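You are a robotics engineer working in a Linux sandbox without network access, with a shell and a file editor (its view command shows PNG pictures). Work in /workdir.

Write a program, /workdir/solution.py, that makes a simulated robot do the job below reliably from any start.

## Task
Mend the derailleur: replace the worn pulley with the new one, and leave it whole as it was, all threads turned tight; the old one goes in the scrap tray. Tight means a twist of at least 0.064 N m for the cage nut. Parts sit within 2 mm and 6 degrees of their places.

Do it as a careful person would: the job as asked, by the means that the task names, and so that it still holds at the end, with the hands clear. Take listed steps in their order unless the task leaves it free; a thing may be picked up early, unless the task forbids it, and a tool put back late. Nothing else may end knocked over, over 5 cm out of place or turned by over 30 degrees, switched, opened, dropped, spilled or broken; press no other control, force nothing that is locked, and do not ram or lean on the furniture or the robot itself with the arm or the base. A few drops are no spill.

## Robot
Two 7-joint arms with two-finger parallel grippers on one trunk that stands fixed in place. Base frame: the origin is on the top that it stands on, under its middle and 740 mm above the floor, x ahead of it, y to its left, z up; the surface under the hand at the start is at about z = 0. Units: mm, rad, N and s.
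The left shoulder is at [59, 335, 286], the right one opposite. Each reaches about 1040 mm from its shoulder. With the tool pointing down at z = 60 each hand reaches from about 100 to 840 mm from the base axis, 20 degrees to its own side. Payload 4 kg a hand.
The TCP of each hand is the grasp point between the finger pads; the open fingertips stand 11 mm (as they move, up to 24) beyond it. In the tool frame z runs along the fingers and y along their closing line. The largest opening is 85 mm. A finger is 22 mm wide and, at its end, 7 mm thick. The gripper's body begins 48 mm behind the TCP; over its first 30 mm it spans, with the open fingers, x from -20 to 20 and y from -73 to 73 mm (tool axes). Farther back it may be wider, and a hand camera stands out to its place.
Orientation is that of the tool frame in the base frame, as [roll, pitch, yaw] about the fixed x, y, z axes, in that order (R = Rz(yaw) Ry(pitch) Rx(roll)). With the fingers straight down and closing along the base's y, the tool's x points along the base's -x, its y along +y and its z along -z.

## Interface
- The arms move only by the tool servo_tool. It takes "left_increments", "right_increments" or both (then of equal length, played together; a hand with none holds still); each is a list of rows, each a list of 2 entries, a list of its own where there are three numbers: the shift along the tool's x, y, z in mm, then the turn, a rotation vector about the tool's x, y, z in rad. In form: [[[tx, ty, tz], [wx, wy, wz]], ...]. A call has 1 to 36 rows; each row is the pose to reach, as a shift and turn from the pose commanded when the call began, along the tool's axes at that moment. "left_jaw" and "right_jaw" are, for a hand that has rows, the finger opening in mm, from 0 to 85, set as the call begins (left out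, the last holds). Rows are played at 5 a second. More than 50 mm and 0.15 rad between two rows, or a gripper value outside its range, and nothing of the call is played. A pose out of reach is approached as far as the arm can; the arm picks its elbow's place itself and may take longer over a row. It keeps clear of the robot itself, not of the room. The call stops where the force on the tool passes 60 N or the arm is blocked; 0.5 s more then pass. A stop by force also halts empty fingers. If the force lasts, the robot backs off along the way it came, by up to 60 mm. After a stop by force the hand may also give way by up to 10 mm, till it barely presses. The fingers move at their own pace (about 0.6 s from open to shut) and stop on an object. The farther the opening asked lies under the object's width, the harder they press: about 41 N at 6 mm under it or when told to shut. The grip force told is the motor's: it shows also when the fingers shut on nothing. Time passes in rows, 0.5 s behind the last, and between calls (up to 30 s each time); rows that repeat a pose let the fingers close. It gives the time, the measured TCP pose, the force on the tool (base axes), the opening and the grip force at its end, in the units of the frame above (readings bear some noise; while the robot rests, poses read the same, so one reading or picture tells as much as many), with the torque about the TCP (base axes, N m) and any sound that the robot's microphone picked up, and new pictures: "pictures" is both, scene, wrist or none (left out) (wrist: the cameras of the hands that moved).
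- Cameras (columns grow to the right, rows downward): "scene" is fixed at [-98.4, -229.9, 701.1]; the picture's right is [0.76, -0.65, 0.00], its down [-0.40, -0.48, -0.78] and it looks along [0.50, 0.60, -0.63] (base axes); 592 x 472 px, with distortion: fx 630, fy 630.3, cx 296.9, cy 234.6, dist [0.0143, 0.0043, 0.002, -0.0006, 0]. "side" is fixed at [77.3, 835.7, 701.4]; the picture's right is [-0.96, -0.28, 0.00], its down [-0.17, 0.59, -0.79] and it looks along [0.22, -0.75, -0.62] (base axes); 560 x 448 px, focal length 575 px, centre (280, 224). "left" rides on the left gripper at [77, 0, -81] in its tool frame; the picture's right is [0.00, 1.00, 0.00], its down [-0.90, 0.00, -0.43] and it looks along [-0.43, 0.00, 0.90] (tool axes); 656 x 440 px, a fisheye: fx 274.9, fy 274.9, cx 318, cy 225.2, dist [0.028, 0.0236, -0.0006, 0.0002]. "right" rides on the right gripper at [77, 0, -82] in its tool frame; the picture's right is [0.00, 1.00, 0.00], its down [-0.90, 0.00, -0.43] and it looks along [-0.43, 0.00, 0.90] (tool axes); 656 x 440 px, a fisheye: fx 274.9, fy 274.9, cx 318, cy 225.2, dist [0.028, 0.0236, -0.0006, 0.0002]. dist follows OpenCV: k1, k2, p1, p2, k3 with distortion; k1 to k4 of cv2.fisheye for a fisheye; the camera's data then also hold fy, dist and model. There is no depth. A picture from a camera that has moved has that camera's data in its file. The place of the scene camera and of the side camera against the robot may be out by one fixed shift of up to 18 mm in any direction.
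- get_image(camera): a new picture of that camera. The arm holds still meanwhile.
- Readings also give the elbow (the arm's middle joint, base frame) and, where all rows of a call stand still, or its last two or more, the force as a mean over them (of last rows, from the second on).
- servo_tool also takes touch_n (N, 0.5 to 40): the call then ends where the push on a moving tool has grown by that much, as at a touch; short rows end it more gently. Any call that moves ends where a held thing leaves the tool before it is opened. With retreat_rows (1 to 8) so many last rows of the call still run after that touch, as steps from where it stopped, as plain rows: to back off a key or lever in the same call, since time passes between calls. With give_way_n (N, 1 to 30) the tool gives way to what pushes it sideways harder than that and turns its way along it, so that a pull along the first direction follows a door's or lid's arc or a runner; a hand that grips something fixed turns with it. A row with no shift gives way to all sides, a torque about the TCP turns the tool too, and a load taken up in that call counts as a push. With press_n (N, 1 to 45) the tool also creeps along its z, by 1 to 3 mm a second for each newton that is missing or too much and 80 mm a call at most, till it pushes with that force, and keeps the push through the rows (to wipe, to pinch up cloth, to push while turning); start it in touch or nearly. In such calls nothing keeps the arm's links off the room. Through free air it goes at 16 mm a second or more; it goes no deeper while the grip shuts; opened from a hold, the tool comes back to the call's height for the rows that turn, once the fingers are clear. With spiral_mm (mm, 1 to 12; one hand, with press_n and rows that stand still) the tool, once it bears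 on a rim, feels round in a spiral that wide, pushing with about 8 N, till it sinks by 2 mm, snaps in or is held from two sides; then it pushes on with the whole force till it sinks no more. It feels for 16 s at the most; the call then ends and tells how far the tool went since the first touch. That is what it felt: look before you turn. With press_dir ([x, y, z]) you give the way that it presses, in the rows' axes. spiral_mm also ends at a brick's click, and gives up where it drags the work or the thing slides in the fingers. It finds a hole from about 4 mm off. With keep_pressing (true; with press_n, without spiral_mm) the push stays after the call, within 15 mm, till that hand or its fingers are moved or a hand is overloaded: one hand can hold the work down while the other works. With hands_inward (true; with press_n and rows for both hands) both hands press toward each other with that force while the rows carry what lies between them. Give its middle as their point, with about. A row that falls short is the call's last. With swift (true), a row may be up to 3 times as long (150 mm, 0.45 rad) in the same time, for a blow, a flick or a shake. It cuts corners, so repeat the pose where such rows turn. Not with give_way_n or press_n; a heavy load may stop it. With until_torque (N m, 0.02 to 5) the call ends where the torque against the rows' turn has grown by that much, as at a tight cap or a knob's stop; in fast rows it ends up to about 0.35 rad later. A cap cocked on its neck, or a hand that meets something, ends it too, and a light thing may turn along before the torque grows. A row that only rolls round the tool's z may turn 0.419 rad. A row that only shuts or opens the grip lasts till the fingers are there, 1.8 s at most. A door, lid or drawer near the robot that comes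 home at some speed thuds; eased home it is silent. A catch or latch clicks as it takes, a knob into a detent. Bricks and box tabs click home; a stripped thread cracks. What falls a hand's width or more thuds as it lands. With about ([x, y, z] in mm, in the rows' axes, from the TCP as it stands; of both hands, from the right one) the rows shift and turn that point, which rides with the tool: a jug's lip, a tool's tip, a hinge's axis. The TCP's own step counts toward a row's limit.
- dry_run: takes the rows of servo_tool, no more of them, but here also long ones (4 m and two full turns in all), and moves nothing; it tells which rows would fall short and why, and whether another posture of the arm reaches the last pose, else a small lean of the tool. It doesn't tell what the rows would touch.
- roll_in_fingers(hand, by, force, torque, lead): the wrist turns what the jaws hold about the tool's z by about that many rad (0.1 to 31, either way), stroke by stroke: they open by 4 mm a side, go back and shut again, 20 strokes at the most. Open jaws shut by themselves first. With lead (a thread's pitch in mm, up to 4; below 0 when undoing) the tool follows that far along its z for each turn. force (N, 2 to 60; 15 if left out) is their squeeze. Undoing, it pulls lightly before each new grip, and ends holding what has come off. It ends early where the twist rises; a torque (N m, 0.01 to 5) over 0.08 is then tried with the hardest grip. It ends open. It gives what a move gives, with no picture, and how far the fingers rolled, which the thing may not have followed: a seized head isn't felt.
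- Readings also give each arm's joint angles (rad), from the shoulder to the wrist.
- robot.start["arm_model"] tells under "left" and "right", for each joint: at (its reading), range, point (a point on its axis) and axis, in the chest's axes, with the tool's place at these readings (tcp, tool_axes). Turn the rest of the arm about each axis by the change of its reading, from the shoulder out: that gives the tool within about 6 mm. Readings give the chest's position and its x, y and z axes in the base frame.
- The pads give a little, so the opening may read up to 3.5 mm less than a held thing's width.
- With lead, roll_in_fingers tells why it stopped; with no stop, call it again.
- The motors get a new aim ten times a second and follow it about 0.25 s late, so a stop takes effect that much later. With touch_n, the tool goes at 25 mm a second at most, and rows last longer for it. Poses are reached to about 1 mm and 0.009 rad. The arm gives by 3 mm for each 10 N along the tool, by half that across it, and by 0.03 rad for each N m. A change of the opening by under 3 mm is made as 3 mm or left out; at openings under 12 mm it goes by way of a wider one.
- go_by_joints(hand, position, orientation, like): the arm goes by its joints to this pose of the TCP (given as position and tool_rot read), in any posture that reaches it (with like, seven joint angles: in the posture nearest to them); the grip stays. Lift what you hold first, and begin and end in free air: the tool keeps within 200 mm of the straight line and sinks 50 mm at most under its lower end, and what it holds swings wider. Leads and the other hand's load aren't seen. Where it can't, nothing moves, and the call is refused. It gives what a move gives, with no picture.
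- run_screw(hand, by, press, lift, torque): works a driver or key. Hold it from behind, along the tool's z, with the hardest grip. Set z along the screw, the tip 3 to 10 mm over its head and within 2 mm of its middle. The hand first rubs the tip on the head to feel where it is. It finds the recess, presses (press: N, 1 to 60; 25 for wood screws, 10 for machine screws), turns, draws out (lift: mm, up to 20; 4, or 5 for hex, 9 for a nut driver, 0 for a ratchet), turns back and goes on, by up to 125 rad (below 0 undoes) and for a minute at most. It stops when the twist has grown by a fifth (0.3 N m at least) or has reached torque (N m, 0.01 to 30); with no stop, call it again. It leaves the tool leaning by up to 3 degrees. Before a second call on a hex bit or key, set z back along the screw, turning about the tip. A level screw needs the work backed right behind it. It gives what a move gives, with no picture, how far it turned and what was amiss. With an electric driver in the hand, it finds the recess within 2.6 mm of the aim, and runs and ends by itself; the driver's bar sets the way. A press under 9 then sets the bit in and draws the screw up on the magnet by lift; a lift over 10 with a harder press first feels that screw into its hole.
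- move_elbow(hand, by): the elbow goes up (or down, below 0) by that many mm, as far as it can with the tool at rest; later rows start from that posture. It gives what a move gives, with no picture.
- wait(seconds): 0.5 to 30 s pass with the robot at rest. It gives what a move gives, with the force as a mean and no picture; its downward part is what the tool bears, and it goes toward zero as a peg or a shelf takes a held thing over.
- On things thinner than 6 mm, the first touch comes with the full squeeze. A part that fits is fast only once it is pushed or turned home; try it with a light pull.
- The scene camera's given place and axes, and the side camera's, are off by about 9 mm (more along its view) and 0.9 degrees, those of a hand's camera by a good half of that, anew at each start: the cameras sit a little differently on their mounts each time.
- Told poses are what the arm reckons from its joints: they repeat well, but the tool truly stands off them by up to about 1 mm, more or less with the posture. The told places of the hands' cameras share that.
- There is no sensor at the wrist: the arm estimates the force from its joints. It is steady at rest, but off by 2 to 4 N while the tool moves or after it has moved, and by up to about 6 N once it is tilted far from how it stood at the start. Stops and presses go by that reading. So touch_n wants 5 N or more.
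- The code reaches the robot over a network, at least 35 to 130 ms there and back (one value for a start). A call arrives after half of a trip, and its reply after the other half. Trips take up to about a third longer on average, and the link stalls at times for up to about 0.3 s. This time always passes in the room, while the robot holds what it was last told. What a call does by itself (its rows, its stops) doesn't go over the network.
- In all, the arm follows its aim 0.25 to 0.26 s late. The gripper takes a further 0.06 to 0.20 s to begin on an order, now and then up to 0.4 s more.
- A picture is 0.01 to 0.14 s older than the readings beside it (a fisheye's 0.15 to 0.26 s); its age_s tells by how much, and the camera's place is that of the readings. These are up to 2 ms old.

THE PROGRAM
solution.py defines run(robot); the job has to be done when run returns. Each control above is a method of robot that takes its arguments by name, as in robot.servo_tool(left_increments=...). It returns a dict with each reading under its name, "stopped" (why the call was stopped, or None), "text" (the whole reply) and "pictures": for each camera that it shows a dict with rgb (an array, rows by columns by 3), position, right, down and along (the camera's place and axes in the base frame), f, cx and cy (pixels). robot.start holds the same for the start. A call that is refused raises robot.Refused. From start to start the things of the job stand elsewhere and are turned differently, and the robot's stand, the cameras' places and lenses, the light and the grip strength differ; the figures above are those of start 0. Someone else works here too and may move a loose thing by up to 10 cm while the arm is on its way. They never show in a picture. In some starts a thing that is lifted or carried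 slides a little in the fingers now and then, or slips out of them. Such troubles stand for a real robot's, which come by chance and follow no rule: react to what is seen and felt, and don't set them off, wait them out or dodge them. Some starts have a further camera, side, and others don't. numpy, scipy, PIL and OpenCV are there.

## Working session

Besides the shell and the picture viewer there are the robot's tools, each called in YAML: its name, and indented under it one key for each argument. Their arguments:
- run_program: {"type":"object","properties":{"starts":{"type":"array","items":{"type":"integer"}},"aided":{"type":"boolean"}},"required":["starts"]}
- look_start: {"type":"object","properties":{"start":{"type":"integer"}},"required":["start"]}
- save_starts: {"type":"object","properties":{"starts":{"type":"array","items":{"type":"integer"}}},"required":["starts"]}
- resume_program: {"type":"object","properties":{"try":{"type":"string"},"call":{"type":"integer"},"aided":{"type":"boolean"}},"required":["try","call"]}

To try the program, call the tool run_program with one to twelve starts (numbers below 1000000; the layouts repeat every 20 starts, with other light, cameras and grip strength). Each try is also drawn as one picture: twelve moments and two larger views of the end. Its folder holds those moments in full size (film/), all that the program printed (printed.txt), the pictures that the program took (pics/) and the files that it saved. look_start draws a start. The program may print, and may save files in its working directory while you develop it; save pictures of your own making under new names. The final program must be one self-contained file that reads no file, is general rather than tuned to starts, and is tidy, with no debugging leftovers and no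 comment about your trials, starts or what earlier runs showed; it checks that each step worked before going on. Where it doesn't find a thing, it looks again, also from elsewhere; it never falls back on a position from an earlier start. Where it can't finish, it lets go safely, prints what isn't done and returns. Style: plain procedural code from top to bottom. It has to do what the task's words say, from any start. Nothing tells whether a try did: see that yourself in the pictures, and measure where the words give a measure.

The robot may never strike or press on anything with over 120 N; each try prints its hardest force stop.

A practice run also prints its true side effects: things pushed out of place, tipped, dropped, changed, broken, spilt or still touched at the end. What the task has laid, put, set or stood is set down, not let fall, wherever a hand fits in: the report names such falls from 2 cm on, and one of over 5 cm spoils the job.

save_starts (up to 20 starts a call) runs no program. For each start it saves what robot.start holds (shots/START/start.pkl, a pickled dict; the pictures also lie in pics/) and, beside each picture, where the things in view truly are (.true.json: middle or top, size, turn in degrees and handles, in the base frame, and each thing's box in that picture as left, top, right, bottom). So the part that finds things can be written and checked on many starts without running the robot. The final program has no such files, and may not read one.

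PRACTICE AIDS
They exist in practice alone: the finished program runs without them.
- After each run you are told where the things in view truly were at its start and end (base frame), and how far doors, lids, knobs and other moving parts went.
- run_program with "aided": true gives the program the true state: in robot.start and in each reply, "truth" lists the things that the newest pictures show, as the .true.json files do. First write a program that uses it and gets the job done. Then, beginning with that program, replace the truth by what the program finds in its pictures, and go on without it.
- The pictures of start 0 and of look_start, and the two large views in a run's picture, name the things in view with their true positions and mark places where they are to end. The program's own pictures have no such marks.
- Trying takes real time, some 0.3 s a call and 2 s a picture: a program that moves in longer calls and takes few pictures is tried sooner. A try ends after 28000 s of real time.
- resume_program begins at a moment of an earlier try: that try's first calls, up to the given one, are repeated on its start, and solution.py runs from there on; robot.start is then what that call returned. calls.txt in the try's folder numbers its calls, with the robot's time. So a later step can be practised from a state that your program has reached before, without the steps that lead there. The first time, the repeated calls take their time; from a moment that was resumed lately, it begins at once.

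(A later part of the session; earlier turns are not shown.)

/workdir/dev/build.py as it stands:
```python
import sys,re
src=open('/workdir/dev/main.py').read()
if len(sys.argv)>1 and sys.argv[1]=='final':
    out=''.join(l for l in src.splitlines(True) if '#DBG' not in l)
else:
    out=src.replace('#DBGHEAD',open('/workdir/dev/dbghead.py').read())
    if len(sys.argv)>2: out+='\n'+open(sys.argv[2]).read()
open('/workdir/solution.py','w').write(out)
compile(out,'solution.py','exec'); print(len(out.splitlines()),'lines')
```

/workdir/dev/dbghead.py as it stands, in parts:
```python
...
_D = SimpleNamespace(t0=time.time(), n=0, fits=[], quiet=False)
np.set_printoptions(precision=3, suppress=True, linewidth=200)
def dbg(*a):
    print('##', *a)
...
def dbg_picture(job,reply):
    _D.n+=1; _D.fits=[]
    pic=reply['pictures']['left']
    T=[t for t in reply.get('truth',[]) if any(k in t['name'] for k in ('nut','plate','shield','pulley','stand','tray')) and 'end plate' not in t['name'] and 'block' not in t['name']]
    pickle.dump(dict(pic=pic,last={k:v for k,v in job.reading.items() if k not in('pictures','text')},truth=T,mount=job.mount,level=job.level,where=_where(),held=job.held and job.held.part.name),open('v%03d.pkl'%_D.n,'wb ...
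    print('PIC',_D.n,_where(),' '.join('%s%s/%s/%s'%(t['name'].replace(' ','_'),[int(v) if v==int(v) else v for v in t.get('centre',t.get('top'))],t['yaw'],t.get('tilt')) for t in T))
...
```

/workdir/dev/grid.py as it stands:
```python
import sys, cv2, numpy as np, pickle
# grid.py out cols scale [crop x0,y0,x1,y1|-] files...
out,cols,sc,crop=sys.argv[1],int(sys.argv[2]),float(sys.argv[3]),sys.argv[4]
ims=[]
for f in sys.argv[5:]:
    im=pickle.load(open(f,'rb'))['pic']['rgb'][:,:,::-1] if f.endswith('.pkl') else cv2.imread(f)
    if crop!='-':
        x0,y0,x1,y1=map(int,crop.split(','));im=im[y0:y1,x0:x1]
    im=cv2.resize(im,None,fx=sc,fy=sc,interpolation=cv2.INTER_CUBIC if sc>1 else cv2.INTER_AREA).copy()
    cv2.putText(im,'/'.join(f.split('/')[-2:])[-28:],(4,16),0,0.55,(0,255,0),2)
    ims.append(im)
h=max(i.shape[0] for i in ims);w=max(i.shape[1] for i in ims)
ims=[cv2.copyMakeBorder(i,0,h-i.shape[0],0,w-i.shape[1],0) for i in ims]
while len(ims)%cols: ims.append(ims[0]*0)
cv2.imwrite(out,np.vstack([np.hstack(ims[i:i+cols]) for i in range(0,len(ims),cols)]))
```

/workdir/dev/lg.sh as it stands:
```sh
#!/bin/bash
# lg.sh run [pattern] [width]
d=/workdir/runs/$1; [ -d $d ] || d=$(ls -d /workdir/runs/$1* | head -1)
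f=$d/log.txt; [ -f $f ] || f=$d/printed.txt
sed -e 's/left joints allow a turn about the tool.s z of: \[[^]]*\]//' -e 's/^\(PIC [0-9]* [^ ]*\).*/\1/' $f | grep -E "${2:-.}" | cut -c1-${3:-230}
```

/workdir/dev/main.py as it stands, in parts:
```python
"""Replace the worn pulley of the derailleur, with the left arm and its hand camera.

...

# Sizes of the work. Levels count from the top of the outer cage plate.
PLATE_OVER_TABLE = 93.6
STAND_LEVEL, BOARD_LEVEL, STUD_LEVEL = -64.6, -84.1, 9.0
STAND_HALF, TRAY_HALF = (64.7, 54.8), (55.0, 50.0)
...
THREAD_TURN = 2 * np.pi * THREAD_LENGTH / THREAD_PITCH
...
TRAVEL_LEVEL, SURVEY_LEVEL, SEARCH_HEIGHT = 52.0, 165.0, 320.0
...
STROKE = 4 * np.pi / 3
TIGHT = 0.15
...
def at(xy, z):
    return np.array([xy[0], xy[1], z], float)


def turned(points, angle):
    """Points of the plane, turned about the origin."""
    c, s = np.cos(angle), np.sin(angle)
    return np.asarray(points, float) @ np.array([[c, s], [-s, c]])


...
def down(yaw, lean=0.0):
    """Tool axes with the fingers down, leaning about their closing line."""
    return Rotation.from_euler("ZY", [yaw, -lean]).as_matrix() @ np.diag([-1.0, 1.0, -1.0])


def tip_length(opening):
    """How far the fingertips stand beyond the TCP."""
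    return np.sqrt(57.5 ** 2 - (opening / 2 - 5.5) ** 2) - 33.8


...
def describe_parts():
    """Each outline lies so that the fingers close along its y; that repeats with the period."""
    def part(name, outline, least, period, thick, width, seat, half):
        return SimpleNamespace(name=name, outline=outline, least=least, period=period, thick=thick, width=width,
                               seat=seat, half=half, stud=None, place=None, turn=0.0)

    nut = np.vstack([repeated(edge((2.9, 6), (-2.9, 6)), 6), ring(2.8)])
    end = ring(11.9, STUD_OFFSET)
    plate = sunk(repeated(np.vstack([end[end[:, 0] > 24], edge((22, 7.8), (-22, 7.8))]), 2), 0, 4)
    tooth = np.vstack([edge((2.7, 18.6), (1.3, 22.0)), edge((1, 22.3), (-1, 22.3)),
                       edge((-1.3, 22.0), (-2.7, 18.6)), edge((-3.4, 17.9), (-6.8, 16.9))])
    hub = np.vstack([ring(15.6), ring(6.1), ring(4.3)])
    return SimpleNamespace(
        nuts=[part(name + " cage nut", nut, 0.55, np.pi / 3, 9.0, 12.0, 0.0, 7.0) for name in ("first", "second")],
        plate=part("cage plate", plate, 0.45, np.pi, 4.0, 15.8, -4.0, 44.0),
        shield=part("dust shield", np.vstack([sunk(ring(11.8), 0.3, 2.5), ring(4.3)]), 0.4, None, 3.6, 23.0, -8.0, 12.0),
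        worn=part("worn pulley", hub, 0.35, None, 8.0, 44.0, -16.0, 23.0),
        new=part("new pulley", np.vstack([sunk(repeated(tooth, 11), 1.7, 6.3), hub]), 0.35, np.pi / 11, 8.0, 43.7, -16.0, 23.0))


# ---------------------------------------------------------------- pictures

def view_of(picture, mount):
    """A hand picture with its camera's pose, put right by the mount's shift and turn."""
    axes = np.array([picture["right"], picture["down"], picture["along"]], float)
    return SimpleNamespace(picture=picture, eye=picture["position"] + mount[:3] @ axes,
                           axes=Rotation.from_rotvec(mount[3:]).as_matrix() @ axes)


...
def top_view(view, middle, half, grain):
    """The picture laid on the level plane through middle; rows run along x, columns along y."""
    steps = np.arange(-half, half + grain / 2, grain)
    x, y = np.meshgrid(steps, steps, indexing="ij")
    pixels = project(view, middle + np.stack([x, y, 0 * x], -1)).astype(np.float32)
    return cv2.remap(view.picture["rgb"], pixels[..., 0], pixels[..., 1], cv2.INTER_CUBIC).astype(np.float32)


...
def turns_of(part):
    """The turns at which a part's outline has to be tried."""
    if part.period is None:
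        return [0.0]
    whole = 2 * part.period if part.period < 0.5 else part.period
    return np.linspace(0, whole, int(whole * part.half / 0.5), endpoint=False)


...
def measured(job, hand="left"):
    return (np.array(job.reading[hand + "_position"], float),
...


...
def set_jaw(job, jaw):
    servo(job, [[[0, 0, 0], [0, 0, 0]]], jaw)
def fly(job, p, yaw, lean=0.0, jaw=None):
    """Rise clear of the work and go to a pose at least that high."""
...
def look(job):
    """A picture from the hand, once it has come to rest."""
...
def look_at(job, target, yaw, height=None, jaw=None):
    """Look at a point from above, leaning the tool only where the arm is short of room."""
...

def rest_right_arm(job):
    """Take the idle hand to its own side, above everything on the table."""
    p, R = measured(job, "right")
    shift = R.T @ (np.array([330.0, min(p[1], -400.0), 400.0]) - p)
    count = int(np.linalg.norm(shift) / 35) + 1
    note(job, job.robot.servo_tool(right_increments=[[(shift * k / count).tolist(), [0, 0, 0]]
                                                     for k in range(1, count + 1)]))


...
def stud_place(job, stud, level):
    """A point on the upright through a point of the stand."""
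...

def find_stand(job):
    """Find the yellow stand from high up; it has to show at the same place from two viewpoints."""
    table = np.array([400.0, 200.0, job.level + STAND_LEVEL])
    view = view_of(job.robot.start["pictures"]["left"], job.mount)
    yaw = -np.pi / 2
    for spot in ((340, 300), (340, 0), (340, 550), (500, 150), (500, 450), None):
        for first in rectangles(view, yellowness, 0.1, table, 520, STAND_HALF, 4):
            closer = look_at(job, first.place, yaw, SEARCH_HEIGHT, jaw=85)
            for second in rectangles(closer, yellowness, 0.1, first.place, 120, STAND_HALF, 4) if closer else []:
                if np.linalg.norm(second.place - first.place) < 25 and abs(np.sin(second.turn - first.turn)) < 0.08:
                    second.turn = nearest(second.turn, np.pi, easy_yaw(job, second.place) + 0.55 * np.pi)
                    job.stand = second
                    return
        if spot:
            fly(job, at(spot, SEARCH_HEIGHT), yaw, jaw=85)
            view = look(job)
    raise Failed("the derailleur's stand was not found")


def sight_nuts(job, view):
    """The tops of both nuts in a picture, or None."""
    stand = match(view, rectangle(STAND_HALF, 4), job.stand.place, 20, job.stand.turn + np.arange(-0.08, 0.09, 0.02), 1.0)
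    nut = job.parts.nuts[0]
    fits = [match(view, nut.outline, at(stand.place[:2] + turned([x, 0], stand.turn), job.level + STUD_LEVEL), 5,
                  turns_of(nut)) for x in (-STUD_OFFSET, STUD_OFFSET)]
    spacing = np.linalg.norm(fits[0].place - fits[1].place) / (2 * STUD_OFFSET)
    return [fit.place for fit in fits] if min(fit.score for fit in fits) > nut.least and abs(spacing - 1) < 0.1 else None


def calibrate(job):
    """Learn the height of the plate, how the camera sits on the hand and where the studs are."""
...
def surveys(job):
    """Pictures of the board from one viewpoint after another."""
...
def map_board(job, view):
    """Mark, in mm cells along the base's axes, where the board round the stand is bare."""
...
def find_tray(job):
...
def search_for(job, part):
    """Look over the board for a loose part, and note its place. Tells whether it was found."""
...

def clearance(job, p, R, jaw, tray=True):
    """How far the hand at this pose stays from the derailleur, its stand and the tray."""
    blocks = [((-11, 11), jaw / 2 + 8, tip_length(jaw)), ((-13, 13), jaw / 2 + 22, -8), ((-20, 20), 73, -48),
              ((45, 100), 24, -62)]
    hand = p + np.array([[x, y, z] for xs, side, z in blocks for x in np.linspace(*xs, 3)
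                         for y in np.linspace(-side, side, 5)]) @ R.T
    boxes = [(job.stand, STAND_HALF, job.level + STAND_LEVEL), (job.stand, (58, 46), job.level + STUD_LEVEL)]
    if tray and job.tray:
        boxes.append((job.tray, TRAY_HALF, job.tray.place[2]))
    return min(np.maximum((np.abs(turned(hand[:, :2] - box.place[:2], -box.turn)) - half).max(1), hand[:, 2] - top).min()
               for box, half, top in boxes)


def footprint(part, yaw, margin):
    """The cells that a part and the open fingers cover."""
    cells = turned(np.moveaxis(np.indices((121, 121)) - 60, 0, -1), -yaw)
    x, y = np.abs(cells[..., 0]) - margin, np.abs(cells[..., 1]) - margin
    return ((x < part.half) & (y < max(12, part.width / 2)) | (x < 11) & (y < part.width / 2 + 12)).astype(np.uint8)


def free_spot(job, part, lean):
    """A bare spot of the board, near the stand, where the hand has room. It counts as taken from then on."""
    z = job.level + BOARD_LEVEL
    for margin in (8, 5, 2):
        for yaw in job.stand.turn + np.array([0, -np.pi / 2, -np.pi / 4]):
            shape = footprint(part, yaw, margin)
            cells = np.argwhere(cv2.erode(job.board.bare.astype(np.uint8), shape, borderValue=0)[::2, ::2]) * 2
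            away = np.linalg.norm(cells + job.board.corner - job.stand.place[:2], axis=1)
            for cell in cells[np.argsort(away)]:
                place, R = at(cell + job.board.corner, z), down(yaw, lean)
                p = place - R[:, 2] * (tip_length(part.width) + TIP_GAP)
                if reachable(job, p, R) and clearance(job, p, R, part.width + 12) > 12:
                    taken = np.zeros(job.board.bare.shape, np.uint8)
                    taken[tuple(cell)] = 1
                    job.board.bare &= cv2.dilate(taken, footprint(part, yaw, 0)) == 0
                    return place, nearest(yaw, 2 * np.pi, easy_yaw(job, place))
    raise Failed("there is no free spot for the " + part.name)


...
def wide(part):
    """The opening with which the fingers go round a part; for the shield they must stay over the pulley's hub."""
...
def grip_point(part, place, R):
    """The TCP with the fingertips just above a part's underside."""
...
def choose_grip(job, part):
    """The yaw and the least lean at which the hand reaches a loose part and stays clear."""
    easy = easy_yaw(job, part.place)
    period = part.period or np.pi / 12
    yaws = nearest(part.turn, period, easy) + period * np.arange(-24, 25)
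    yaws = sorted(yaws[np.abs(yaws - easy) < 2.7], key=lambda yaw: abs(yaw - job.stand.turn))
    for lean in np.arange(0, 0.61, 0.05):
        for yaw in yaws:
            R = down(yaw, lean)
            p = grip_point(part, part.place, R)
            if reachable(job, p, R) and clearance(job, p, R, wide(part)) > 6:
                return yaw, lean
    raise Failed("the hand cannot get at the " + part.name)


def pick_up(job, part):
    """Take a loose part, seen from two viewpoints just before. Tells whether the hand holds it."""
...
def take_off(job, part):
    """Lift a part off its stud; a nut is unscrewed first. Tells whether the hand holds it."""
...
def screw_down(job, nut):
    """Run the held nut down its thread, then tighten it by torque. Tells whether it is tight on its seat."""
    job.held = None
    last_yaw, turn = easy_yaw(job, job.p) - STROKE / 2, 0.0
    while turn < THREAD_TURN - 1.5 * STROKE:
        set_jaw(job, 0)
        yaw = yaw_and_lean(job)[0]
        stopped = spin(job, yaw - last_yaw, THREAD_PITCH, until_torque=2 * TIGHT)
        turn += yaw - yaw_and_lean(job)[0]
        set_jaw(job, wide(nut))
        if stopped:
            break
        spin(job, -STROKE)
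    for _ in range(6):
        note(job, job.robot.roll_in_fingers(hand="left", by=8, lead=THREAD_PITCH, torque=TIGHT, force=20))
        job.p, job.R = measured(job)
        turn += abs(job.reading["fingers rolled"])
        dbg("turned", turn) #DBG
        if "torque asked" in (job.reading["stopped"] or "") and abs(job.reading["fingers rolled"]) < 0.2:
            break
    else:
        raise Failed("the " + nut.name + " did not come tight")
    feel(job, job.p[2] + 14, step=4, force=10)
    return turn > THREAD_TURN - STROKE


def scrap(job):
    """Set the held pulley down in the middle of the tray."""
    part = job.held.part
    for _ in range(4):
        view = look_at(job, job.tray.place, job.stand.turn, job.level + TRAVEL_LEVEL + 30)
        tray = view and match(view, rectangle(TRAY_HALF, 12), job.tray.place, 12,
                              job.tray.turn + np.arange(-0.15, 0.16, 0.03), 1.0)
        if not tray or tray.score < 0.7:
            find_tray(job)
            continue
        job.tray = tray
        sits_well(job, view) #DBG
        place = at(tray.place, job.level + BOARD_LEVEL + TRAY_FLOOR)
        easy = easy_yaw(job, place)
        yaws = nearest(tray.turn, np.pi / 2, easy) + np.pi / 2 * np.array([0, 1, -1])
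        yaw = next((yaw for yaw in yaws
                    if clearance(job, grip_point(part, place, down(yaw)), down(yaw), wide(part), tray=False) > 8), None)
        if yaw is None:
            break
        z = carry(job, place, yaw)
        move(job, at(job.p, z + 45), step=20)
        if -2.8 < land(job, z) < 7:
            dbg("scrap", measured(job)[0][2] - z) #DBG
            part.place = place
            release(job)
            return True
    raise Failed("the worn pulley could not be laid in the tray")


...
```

View /tmp/a.png

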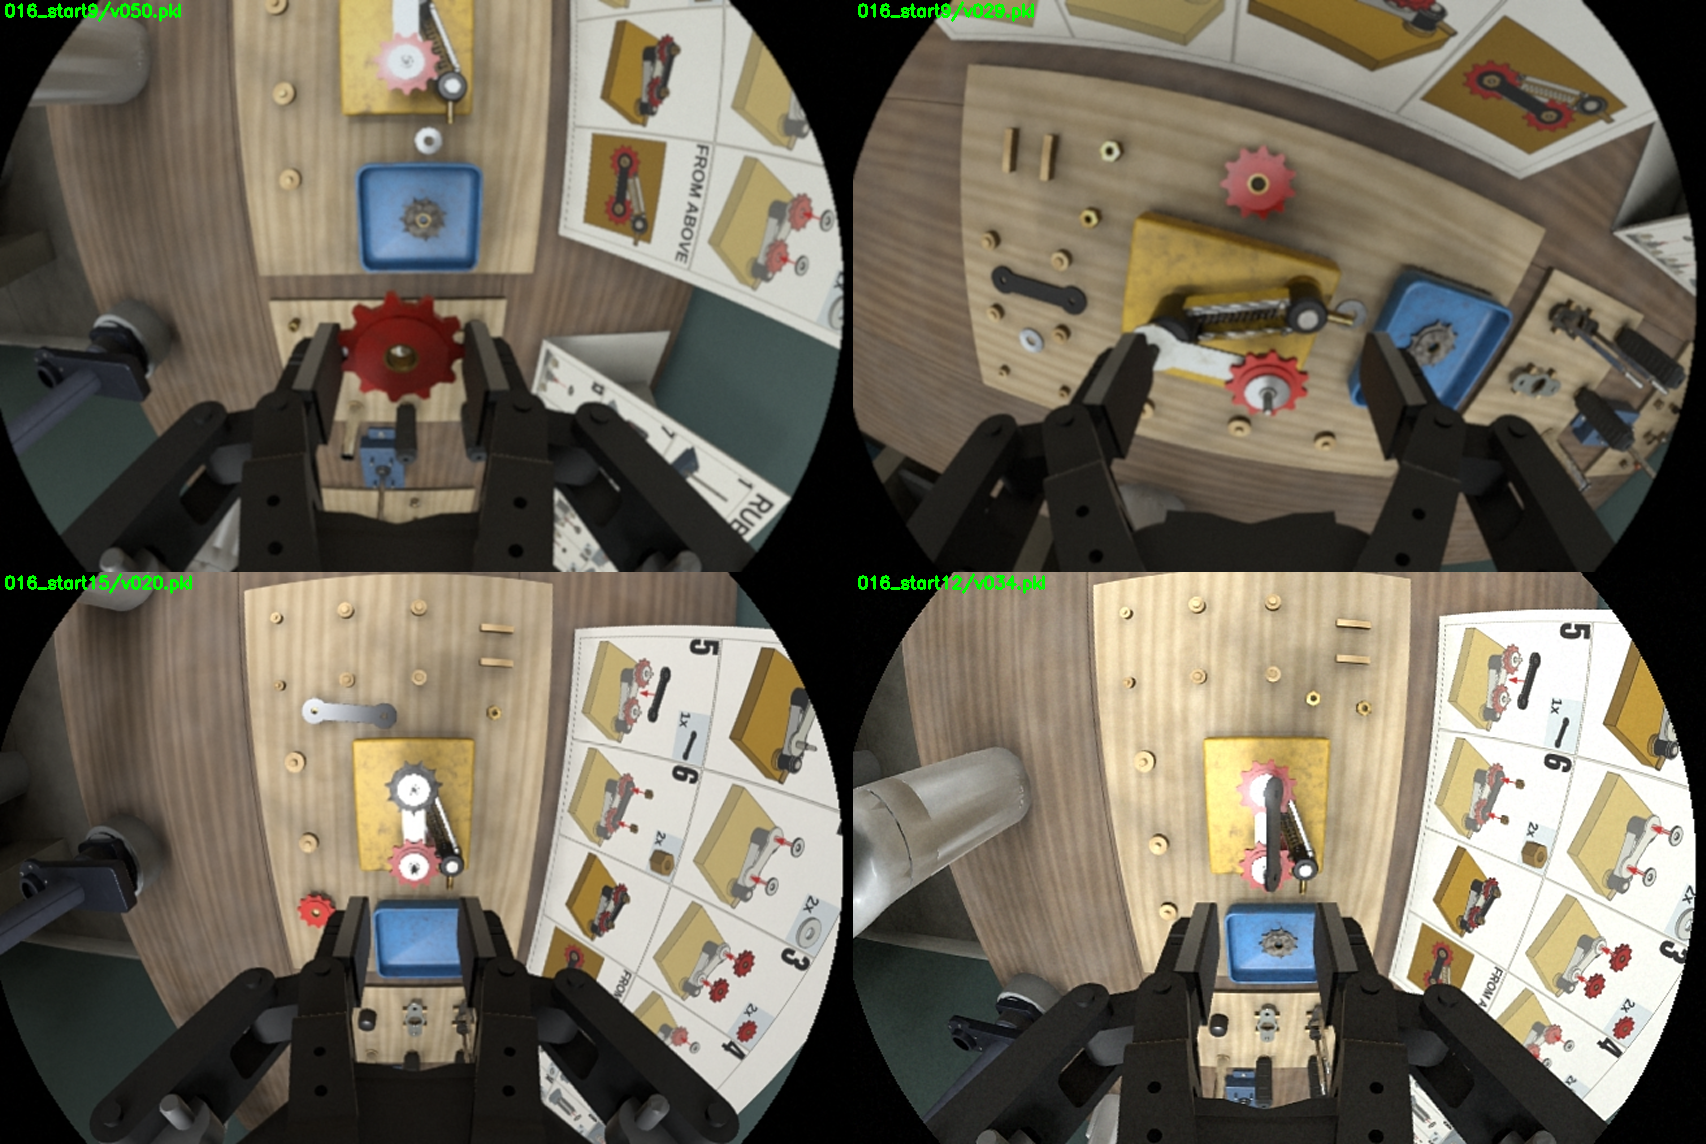

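```bash
cd /workdir; dev/lg.sh 016_start8 'fit [2-6] ' 120 | awk '{print $2,$3,$(NF)}' | tr '\n' ';'; echo; dev/lg.sh 016_start10 'screw_down p|turned' 200 | sed 's/ rt[0-9]*//; s/handle\///; s/| hardest[^|]*//' | cut -c1-200; dev/lg.sh 016_start6 'screw_down p|turned' 200 | sed 's/ rt[0-9]*//; s/handle\///' | cut -c1-200; for s in 3 4 5 6 7 9 10 11 12 13 15; do dev/lg.sh 016_start$s 'unscrew/set_jaw' | head -1 | grep -o "w1[0-9./]*"; done | tr '\n' ' '; python3 dev/grid.py /tmp/a.png 5 1.2 - runs/016_start8/f00[2-6]_[23].png
```

```text
2 1 0.67;2 2 0.97;2 3 0.88;3 1 0.54;3 2 0.65;3 3 0.96;4 1 0.50;4 2 0.97;4 3 0.66;5 1 0.51;5 2 0.51;5 3 0.49;6 1 0.52;6 2 0.43;6 3 0.57;
  708.7 put_on/screw_down p[363.4 431.  118.4] e[-0.9  0.9 -0.7] F[-1.3, 1.2, 0.8] Tz0.0 w19.6/0.0 the right upper arm leant on something, up to 8 N 
## turned 39.97872489475551
  737.3 put_on/screw_down p[362.9 432.  118.3] e[-0.5  1.  -0.1] F[-0.7, 0.0, -1.3] Tz0.06 w20.4/0.2 the right upper arm leant on something, up to 5 N 
## turned 44.91772489475551
  763.4 put_on/screw_down p[363.1 431.7 118.9] e[ 0.2 -0.3  0.6] F[-2.1, 0.6, 0.4] Tz-0.01 w19.2/0.0 hardest press of base, trunk or arm so far: 91 N | fingers rolled: 3.019 | strokes: 4
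## turned 47.93672489475551
  790.7 put_on/screw_down p[363.1 431.6 119.4] e[ 0.  -0.1  0.5] F[-1.9, -0.9, 1.3] Tz0.0 w19.6/0.1 hardest press of base, trunk or arm so far: 91 N | fingers rolled: 3.019 | strokes: 4 
## turned 50.955724894755505
  816.9 put_on/screw_down p[363.  431.6 119.9] e[-0.1  0.   0.5] F[-1.2, 0.2, 0.8] Tz-0.13 w19.2/0.1 hardest press of base, trunk or arm so far: 91 N | fingers rolled: 3.019 | strokes: 4
## turned 53.974724894755504
  842.6 put_on/screw_down p[363.1 431.5 120.1] e[ 0.1 -0.1  0.2] F[-1.7, 0.5, -0.2] Tz0.11 w19.6/0.1 hardest press of base, trunk or arm so far: 91 N | fingers rolled: 3.019 | strokes: 4
## turned 56.9937248947555
  736.0 put_on/screw_down p[364.3 331.9 119.5] e[-0.2 -0.3  0. ] F[-1.7, -2.0, -1.0] Tz-0.07 w19.6/0.0 fingers rolled: 7.994 | strokes: 6
## turned 41.00210036089025
  747.3 put_on/screw_down p[364.  332.3 119.4] e[-0.3  0.4 -0.1] F[-1.5, 0.5, -0.8] Tz0.04 w19.6/0.1 fingers rolled: 0.035 | strokes: 2 | stopped: the twist at the wrist rose to the torq
## turned 41.03710036089025
  902.4 put_on/screw_down p[364.  268.6 117.8] e[-0.9  0.  -1.8] F[-2.5, 1.1, -0.2] Tz0.12 w19.6/0.2 fingers rolled: 7.994 | strokes: 6
## turned 41.2037153859836
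  913.5 put_on/screw_down p[363.9 268.8 117.8] e[-0.1  0.2  0. ] F[-2.6, -0.2, -1.2] Tz0.04 w19.6/0.1 fingers rolled: 0.035 | strokes: 2 | stopped: the twist at the wrist rose to the tor
## turned 41.238715385983596
w12.1/21.3 w12.1/35.8 w12.4/38.4 w11.9/21.1 w11.8/39.5 w12.0/31.6 w12.8/23.9 w12.1/44.1 w12.0/26.0 w12.0/25.9 w12.4/21.5 
```

View /tmp/a.png

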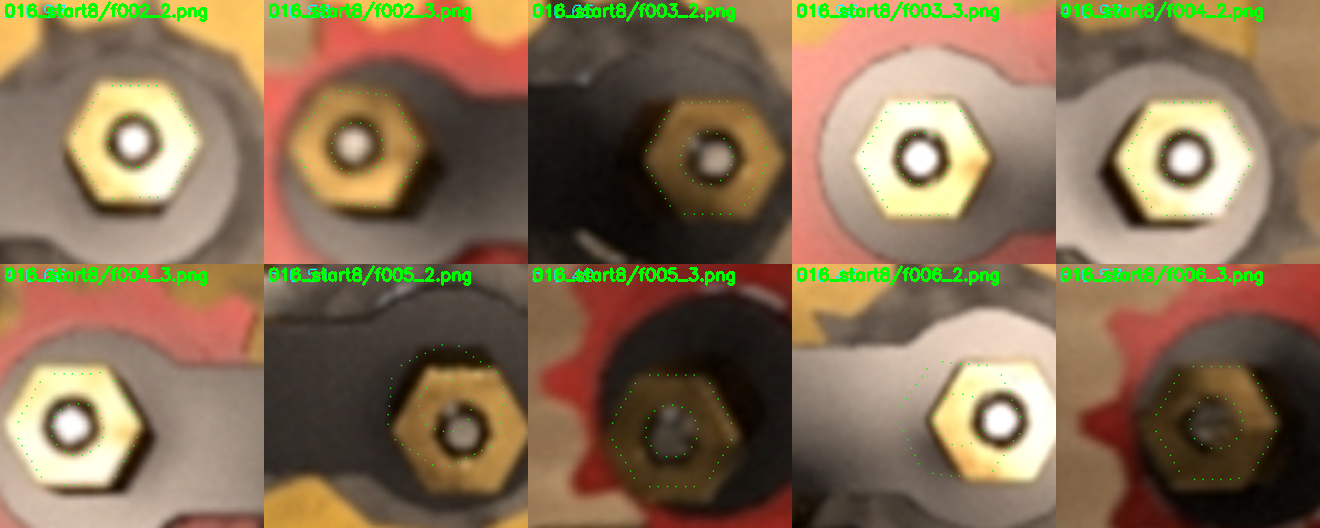

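```bash
cd /workdir; grep -E 'screw_down p' runs/016_start10/printed.txt | cut -c110-520; dev/lg.sh 016_start10 'screw_down/(spin|set_jaw)' 200 | sed 's/ rt[0-9]*//; s/handle\/put_on\///; s/| hardest[^|]*//;s/hardest[^|]*//' | cut -c1-150 | tail -12; grep -E "^PIC 3[4-8] " runs/016_start10/printed.txt | grep -o -E "cage_nut\[36[^]]*\][^ ]*"
```

```text
0.0 the right upper arm leant on something, up to 8 N | hardest press of base, trunk or arm so far: 91 N | fingers rolled: 3.107 | strokes: 6 | stopped: the twist at the wrist rose to the torque asked for
4/0.2 the right upper arm leant on something, up to 5 N | hardest press of base, trunk or arm so far: 91 N | fingers rolled: 4.939 | strokes: 4 | stopped: the twist at the wrist rose to the torque asked for
2/0.0 hardest press of base, trunk or arm so far: 91 N | fingers rolled: 3.019 | strokes: 4 | stopped: the twist at the wrist rose to the torque asked for
/0.1 hardest press of base, trunk or arm so far: 91 N | fingers rolled: 3.019 | strokes: 4 | stopped: the twist at the wrist rose to the torque asked for
2/0.1 hardest press of base, trunk or arm so far: 91 N | fingers rolled: 3.019 | strokes: 4 | stopped: the twist at the wrist rose to the torque asked for
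6/0.1 hardest press of base, trunk or arm so far: 91 N | fingers rolled: 3.019 | strokes: 4 | stopped: the twist at the wrist rose to the torque asked for
  647.8 screw_down/set_jaw p[364.6 430.7 121.5] e[0.3 0.6 0.8] F[-0.7, 1.3, 0.7] Tz-0.02 w12.0/23.5  | the right upper arm leant on something, up to 7
  651.1 screw_down/spin p[363.3 432.1 120.5] e[-1.   2.   0.3] F[-2.4, -0.6, 0.9] Tz-0.12 w12.0/24.1  | the right upper arm leant on something, up to 
  652.1 screw_down/set_jaw p[363.7 431.2 120.7] e[-0.6  1.1  0.5] F[-0.1, 0.6, 0.6] Tz-0.08 w21.2/0.0  
  655.5 screw_down/spin p[364.7 430.  120.5] e[ 0.4 -0.1  0.3] F[-0.8, 1.0, 1.3] Tz-0.01 w21.2/0.0  | the right upper arm leant on something, up to 9 
  656.8 screw_down/set_jaw p[364.8 430.4 120.5] e[0.5 0.3 0.3] F[2.0, 2.1, 1.5] Tz-0.05 w12.0/23.4  | the right upper arm leant on something, up to 8 
  660.1 screw_down/spin p[363.1 432.  119.8] e[-1.2  1.9  0.2] F[-4.5, 0.1, 0.1] Tz0.04 w12.0/23.8  | the right upper arm leant on something, up to 6 
  661.7 screw_down/set_jaw p[363.3 432.3 119.9] e[-1.   2.2  0.3] F[-0.9, -0.7, 0.7] Tz0.06 w21.2/0.0  
  665.2 screw_down/spin p[364.6 430.2 119.8] e[0.3 0.1 0.2] F[-0.4, -0.3, 0.4] Tz-0.09 w21.2/0.0  | the right upper arm leant on something, up to 9 N 
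  666.2 screw_down/set_jaw p[364.1 430.9 119.8] e[-0.2  0.8  0.2] F[0.9, 1.8, 0.2] Tz-0.08 w12.0/24.1  | the right upper arm leant on something, up to
  670.0 screw_down/spin p[363.  431.9 119.4] e[-1.3  1.8  0.3] F[-2.8, -0.5, -0.9] Tz-0.17 w12.0/23.6  | the right upper arm leant on something, up to
  671.1 screw_down/set_jaw p[363.8 430.7 119.5] e[-0.5  0.6  0.4] F[-1.0, 0.6, -0.9] Tz-0.03 w21.2/0.0  
  674.5 screw_down/spin p[364.4 430.2 119.7] e[0.1 0.1 0.6] F[-1.0, 0.1, 0.4] Tz0.08 w21.2/0.0  | the right upper arm leant on something, up to 9 N 
cage_nut[364, 347, 125]/91.0/0
cage_nut[364, 431, 98]/1.0/0
cage_nut[364, 431, 98]/1.0/0
cage_nut[364, 431, 98]/1.0/0
```

```bash
cd /workdir; cat > dev/off.py <<'E'
import sys,pickle,glob,numpy as np,cv2
src=open('/workdir/dev/main.py').read()
exec(''.join(l for l in src.splitlines(True) if '#DBG' not in l))
np.set_printoptions(precision=2,suppress=True,linewidth=200)
def load(run,n,mount=None):
    d=pickle.load(open(f'/workdir/runs/{run}/v{n:03d}.pkl','rb'))
    return view_of(d['pic'],d['mount'] if mount is None else mount),d
def save(name,im): cv2.imwrite(name,np.clip(im,0,255).astype(np.uint8)[:,:,::-1])
E
cat > /tmp/k.py <<'E'
exec(open('/workdir/dev/off.py').read())
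run='016_start9'; m=load(run,20)[1]['mount']; K=np.array([365.,300.])
rows=[]
for n in (2,4,5,29):
    v,d=load(run,n,m); print(n,v.eye)
    row=[]
    for z in (30,50,65,80):
        im=top_view(v,at(K,z),85,0.5)
        im=np.ascontiguousarray(np.clip(im,0,255).astype(np.uint8))
        for k in range(-80,81,20):
            for l in range(-80,81,20): cv2.circle(im,(170+2*k,170+2*l),1,(0,255,0),-1)
        cv2.putText(im,'v%d z%d'%(n,z),(2,14),0,.5,(255,255,0),1); row.append(im)
    rows.append(np.hstack(row))
save('/tmp/a.png',np.vstack(rows))
E
python3 /tmp/k.py
```

```text
2 [399.34 330.72 268.84]
4 [372.62 305.45 228.06]
5 [319.54 323.71 228.17]
29 [485.71 304.69 228.68]
```

View /tmp/a.png

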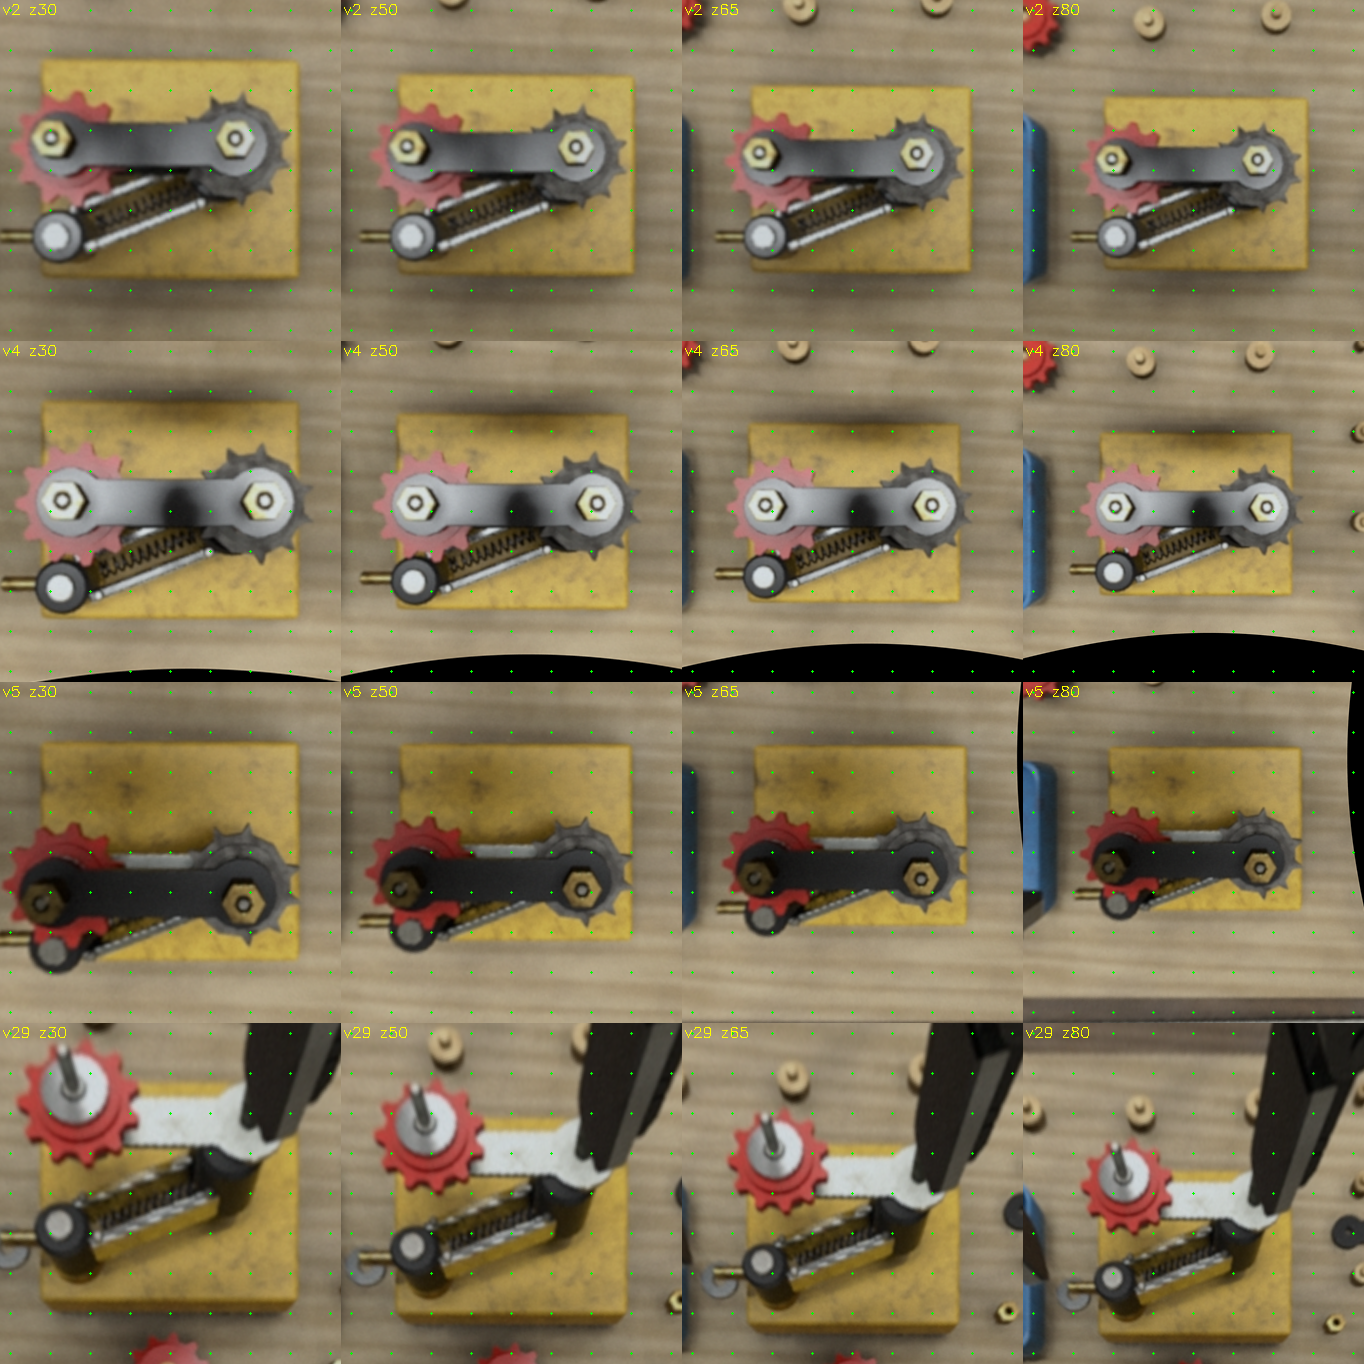

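```bash
cd /workdir; cp dev/main.py dev/main_v2.py; python3 - <<'E'
import re
p='/workdir/dev/main.py'; s=open(p).read()
def rep(a,b,n=1):
    global s
    assert s.count(a)>=1,a
    s=s.replace(a,b) if n==0 else s.replace(a,b,n)
rep('''    """Take the idle hand to its own side, above everything on the table."""
    p, R = measured(job, "right")
    shift = R.T @ (np.array([330.0, min(p[1], -400.0), 400.0]) - p)''','''    """Raise the idle hand and take it aside, only as far as the work needs: a wall may stand close by."""
    p, R = measured(job, "right")
    shift = R.T @ (np.array([350.0, min(p[1], job.stand.place[1] - 450), 400.0]) - p)''')
rep('''    rest_right_arm(job)
    find_stand(job)
''','''    find_stand(job)
    rest_right_arm(job)
''')
rep('''job.level + STUD_LEVEL), 5,
                  turns_of(nut))''','''job.level + STUD_LEVEL), 13,
                  turns_of(nut))''')
rep('''min(fit.score for fit in fits) > nut.least and abs(spacing - 1) < 0.1''','''min(fit.score for fit in fits) > 0.4 and abs(spacing - 1) < 0.05''')
rep('''torque=TIGHT, force=20))''','''torque=TIGHT, force=40))''')
rep('''        if "torque asked" in (job.reading["stopped"] or "") and abs(job.reading["fingers rolled"]) < 0.2:''',
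'''        at_the_end = abs(job.reading["fingers rolled"]) < 0.2 or turn > THREAD_TURN + STROKE
        if at_the_end and "torque asked" in (job.reading["stopped"] or ""):''')
# clearance
a=s.index('def clearance('); b=s.index('def footprint(')
s=s[:a]+'''def obstacles(job):
    """The stand, the derailleur's body, its pulleys, its studs and the tray, as upright boxes: top, turn and half size."""
    side = np.sign(job.parts.nuts[1].stud[0])
    return [(stud_place(job, side * np.array(middle), level), job.stand.turn + turn, half)
            for middle, level, turn, half in (((0, 0), STAND_LEVEL, 0, STAND_HALF), ((16, 22), -26, 0.36, (51, 13)),
                                              ((0, 0), -7, 0, (54, 22)), ((0, 0), STUD_LEVEL, 0, (44, 12)))
            ] + [(job.tray.place, job.tray.turn, TRAY_HALF)]


def clearance(p, R, jaw, boxes):
    """How far the hand at this pose stays from the boxes."""
    blocks = [((-11, 11), jaw / 2 + 8, tip_length(jaw)), ((-13, 13), jaw / 2 + 22, -8), ((-20, 20), 73, -48),
              ((45, 100), 24, -62)]
    hand = p + np.array([[x, y, z] for xs, side, z in blocks for x in np.linspace(*xs, 3)
                         for y in np.linspace(-side, side, 7)]) @ R.T
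    return min(np.maximum((np.abs(turned(hand[:, :2] - top[:2], -turn)) - half).max(1), hand[:, 2] - top[2]).min()
               for top, turn, half in boxes)


'''+s[b:]
rep('clearance(job, p, R, part.width + 12) > 12','clearance(p, R, part.width + 12, obstacles(job)) > 12')
rep('clearance(job, p, R, wide(part)) > 6','clearance(p, R, wide(part), obstacles(job)) > 6')
rep('clearance(job, grip_point(part, place, down(yaw)), down(yaw), wide(part), tray=False) > 8','clearance(grip_point(part, place, down(yaw)), down(yaw), wide(part), obstacles(job)[:-1]) > 8')
open(p,'w').write(s)
p='/workdir/dev/dbghead.py'; s=open(p).read()
s=s.replace("def dbg(*a):","_log=open('log.txt','w',buffering=1); _print=print\ndef print(*a):\n    _print(*a,file=_log)\n    if not str(a[0]).startswith(('##','  ','PIC','Traceback')): _print(*a)\ndef dbg(*a):")
s=s.replace("    pic=reply['pictures']['left']\n","    pic=reply['pictures']['left']; _D.truth=reply.get('truth',[])\n")
s=s.replace("held=job.held and job.held.part.name)","held=job.held and job.held.part.name,stand=job.stand,tray=job.tray,tag=getattr(_D,'tag',None))")
open(p,'w').write(s)
E
cat > dev/exp_drop.py <<'E'
SPOTS=((-40,0),(0,-110),(0,75),(130,0),(-160,0))
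TN={'first cage nut':'cage nut','second cage nut':'cage nut','cage plate':'outer cage plate','dust shield':'dust shield','worn pulley':'worn pulley','new pulley':'pulley'}
def views(job,tag):
    seen=[]
    for k,spot in enumerate(SPOTS):
        _D.tag=(tag,k)
        look_at(job,stud_place(job,spot,BOARD_LEVEL),job.stand.turn,job.level+SURVEY_LEVEL,jaw=85)
        for t in _D.truth:
            if 'centre' in t and not any(u['name']==t['name'] and u['centre']==t['centre'] for u in seen): seen.append(t)
    _D.tag=None
    return seen
def mend(job):
    P=job.parts; rng=np.random.default_rng(int(abs(job.p.sum())*1000))
    find_stand(job); rest_right_arm(job); calibrate(job)
    job.pictures=list(islice(surveys(job),3)); map_board(job,job.pictures[0]); find_tray(job); search_for(job,P.new)
    _D.quiet=True
    before=views(job,0)
    for n,part in enumerate((*P.nuts,P.plate,P.shield,P.worn,P.new)):
        pickle.dump({k:v for k,v in vars(job).items() if k not in('robot','reading','pictures')},open('job%d.pkl'%n,'wb'))
        log=[]; natural=False
        try:
            if part is P.plate: part.seat-=2.5
            ok=take_off(job,part) if part.place is None else pick_up(job,part)
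            if not ok: print(part.name,'not taken'); job.held=None; set_jaw(job,wide(part)); before=views(job,n+1); continue
            t0=job.reading['time_s']; lean=job.held.lean
            for k in range(4):
                fly(job,stud_place(job,(-120+rng.uniform(-20,20),60*(-1)**k),0),job.stand.turn,lean); look(job)
                T=[t for t in _D.truth if t['name']==TN[part.name] and np.linalg.norm(np.array(t['centre'])-job.p)<45]
                if T: log.append('%.0f,%.0f,%.0f/%d'%(*(np.array(T[0]['centre'])-measured(job)[0]),T[0]['tilt']))
            stud=np.array(part.stud); spot=np.array([rng.uniform(-150,-90),rng.uniform(-90,90)]) if part is not P.worn else np.array([150.,0])
            u=max(0,rng.uniform(-0.4,1)) if part not in (P.plate,P.shield) or rng.random()<.5 else rng.uniform(.4,1)
            xy=stud+u*(spot-stud)+rng.normal(0,2,2)
            fly(job,stud_place(job,xy,0),job.stand.turn,lean); job.held=None; set_jaw(job,part.width+6)
        except Lost:
            natural=True
        except Failed as e:
            print(part.name,repr(e)); job.held=None
        frm=(measured(job)[0]-job.stand.place).round(0)
        after=views(job,n+1)
        new=[t for t in after if t['name']==TN[part.name] and not any(u['name']==t['name'] and np.abs(np.array(u['centre'])-t['centre']).max()<2.5 for u in before)]
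        new=[t for t in new if not(t['name']=='dust shield' and t['tilt']==0 and abs(t['centre'][2]-77)<2)]
        print(part.name[:10],'NATURAL' if natural else '',' '.join(log),'from',frm[:2],'->',[((np.array(t['centre'])-at(job.stand.place,0)).round(0).tolist(),t['tilt']) for t in new])
        if new:
            for k,yaw in enumerate((job.stand.turn,job.stand.turn-np.pi/2)):
                _D.tag=('close',n,k,new[0])
                try: look_at(job,np.array(new[0]['centre'],float),yaw,jaw=60)
                except (Failed,job.robot.Refused): pass
            _D.tag=None
        before=after
E
python3 dev/build.py dbg dev/exp_drop.py; python3 dev/names.py | grep UNDEF
```

```text
1054 lines
```

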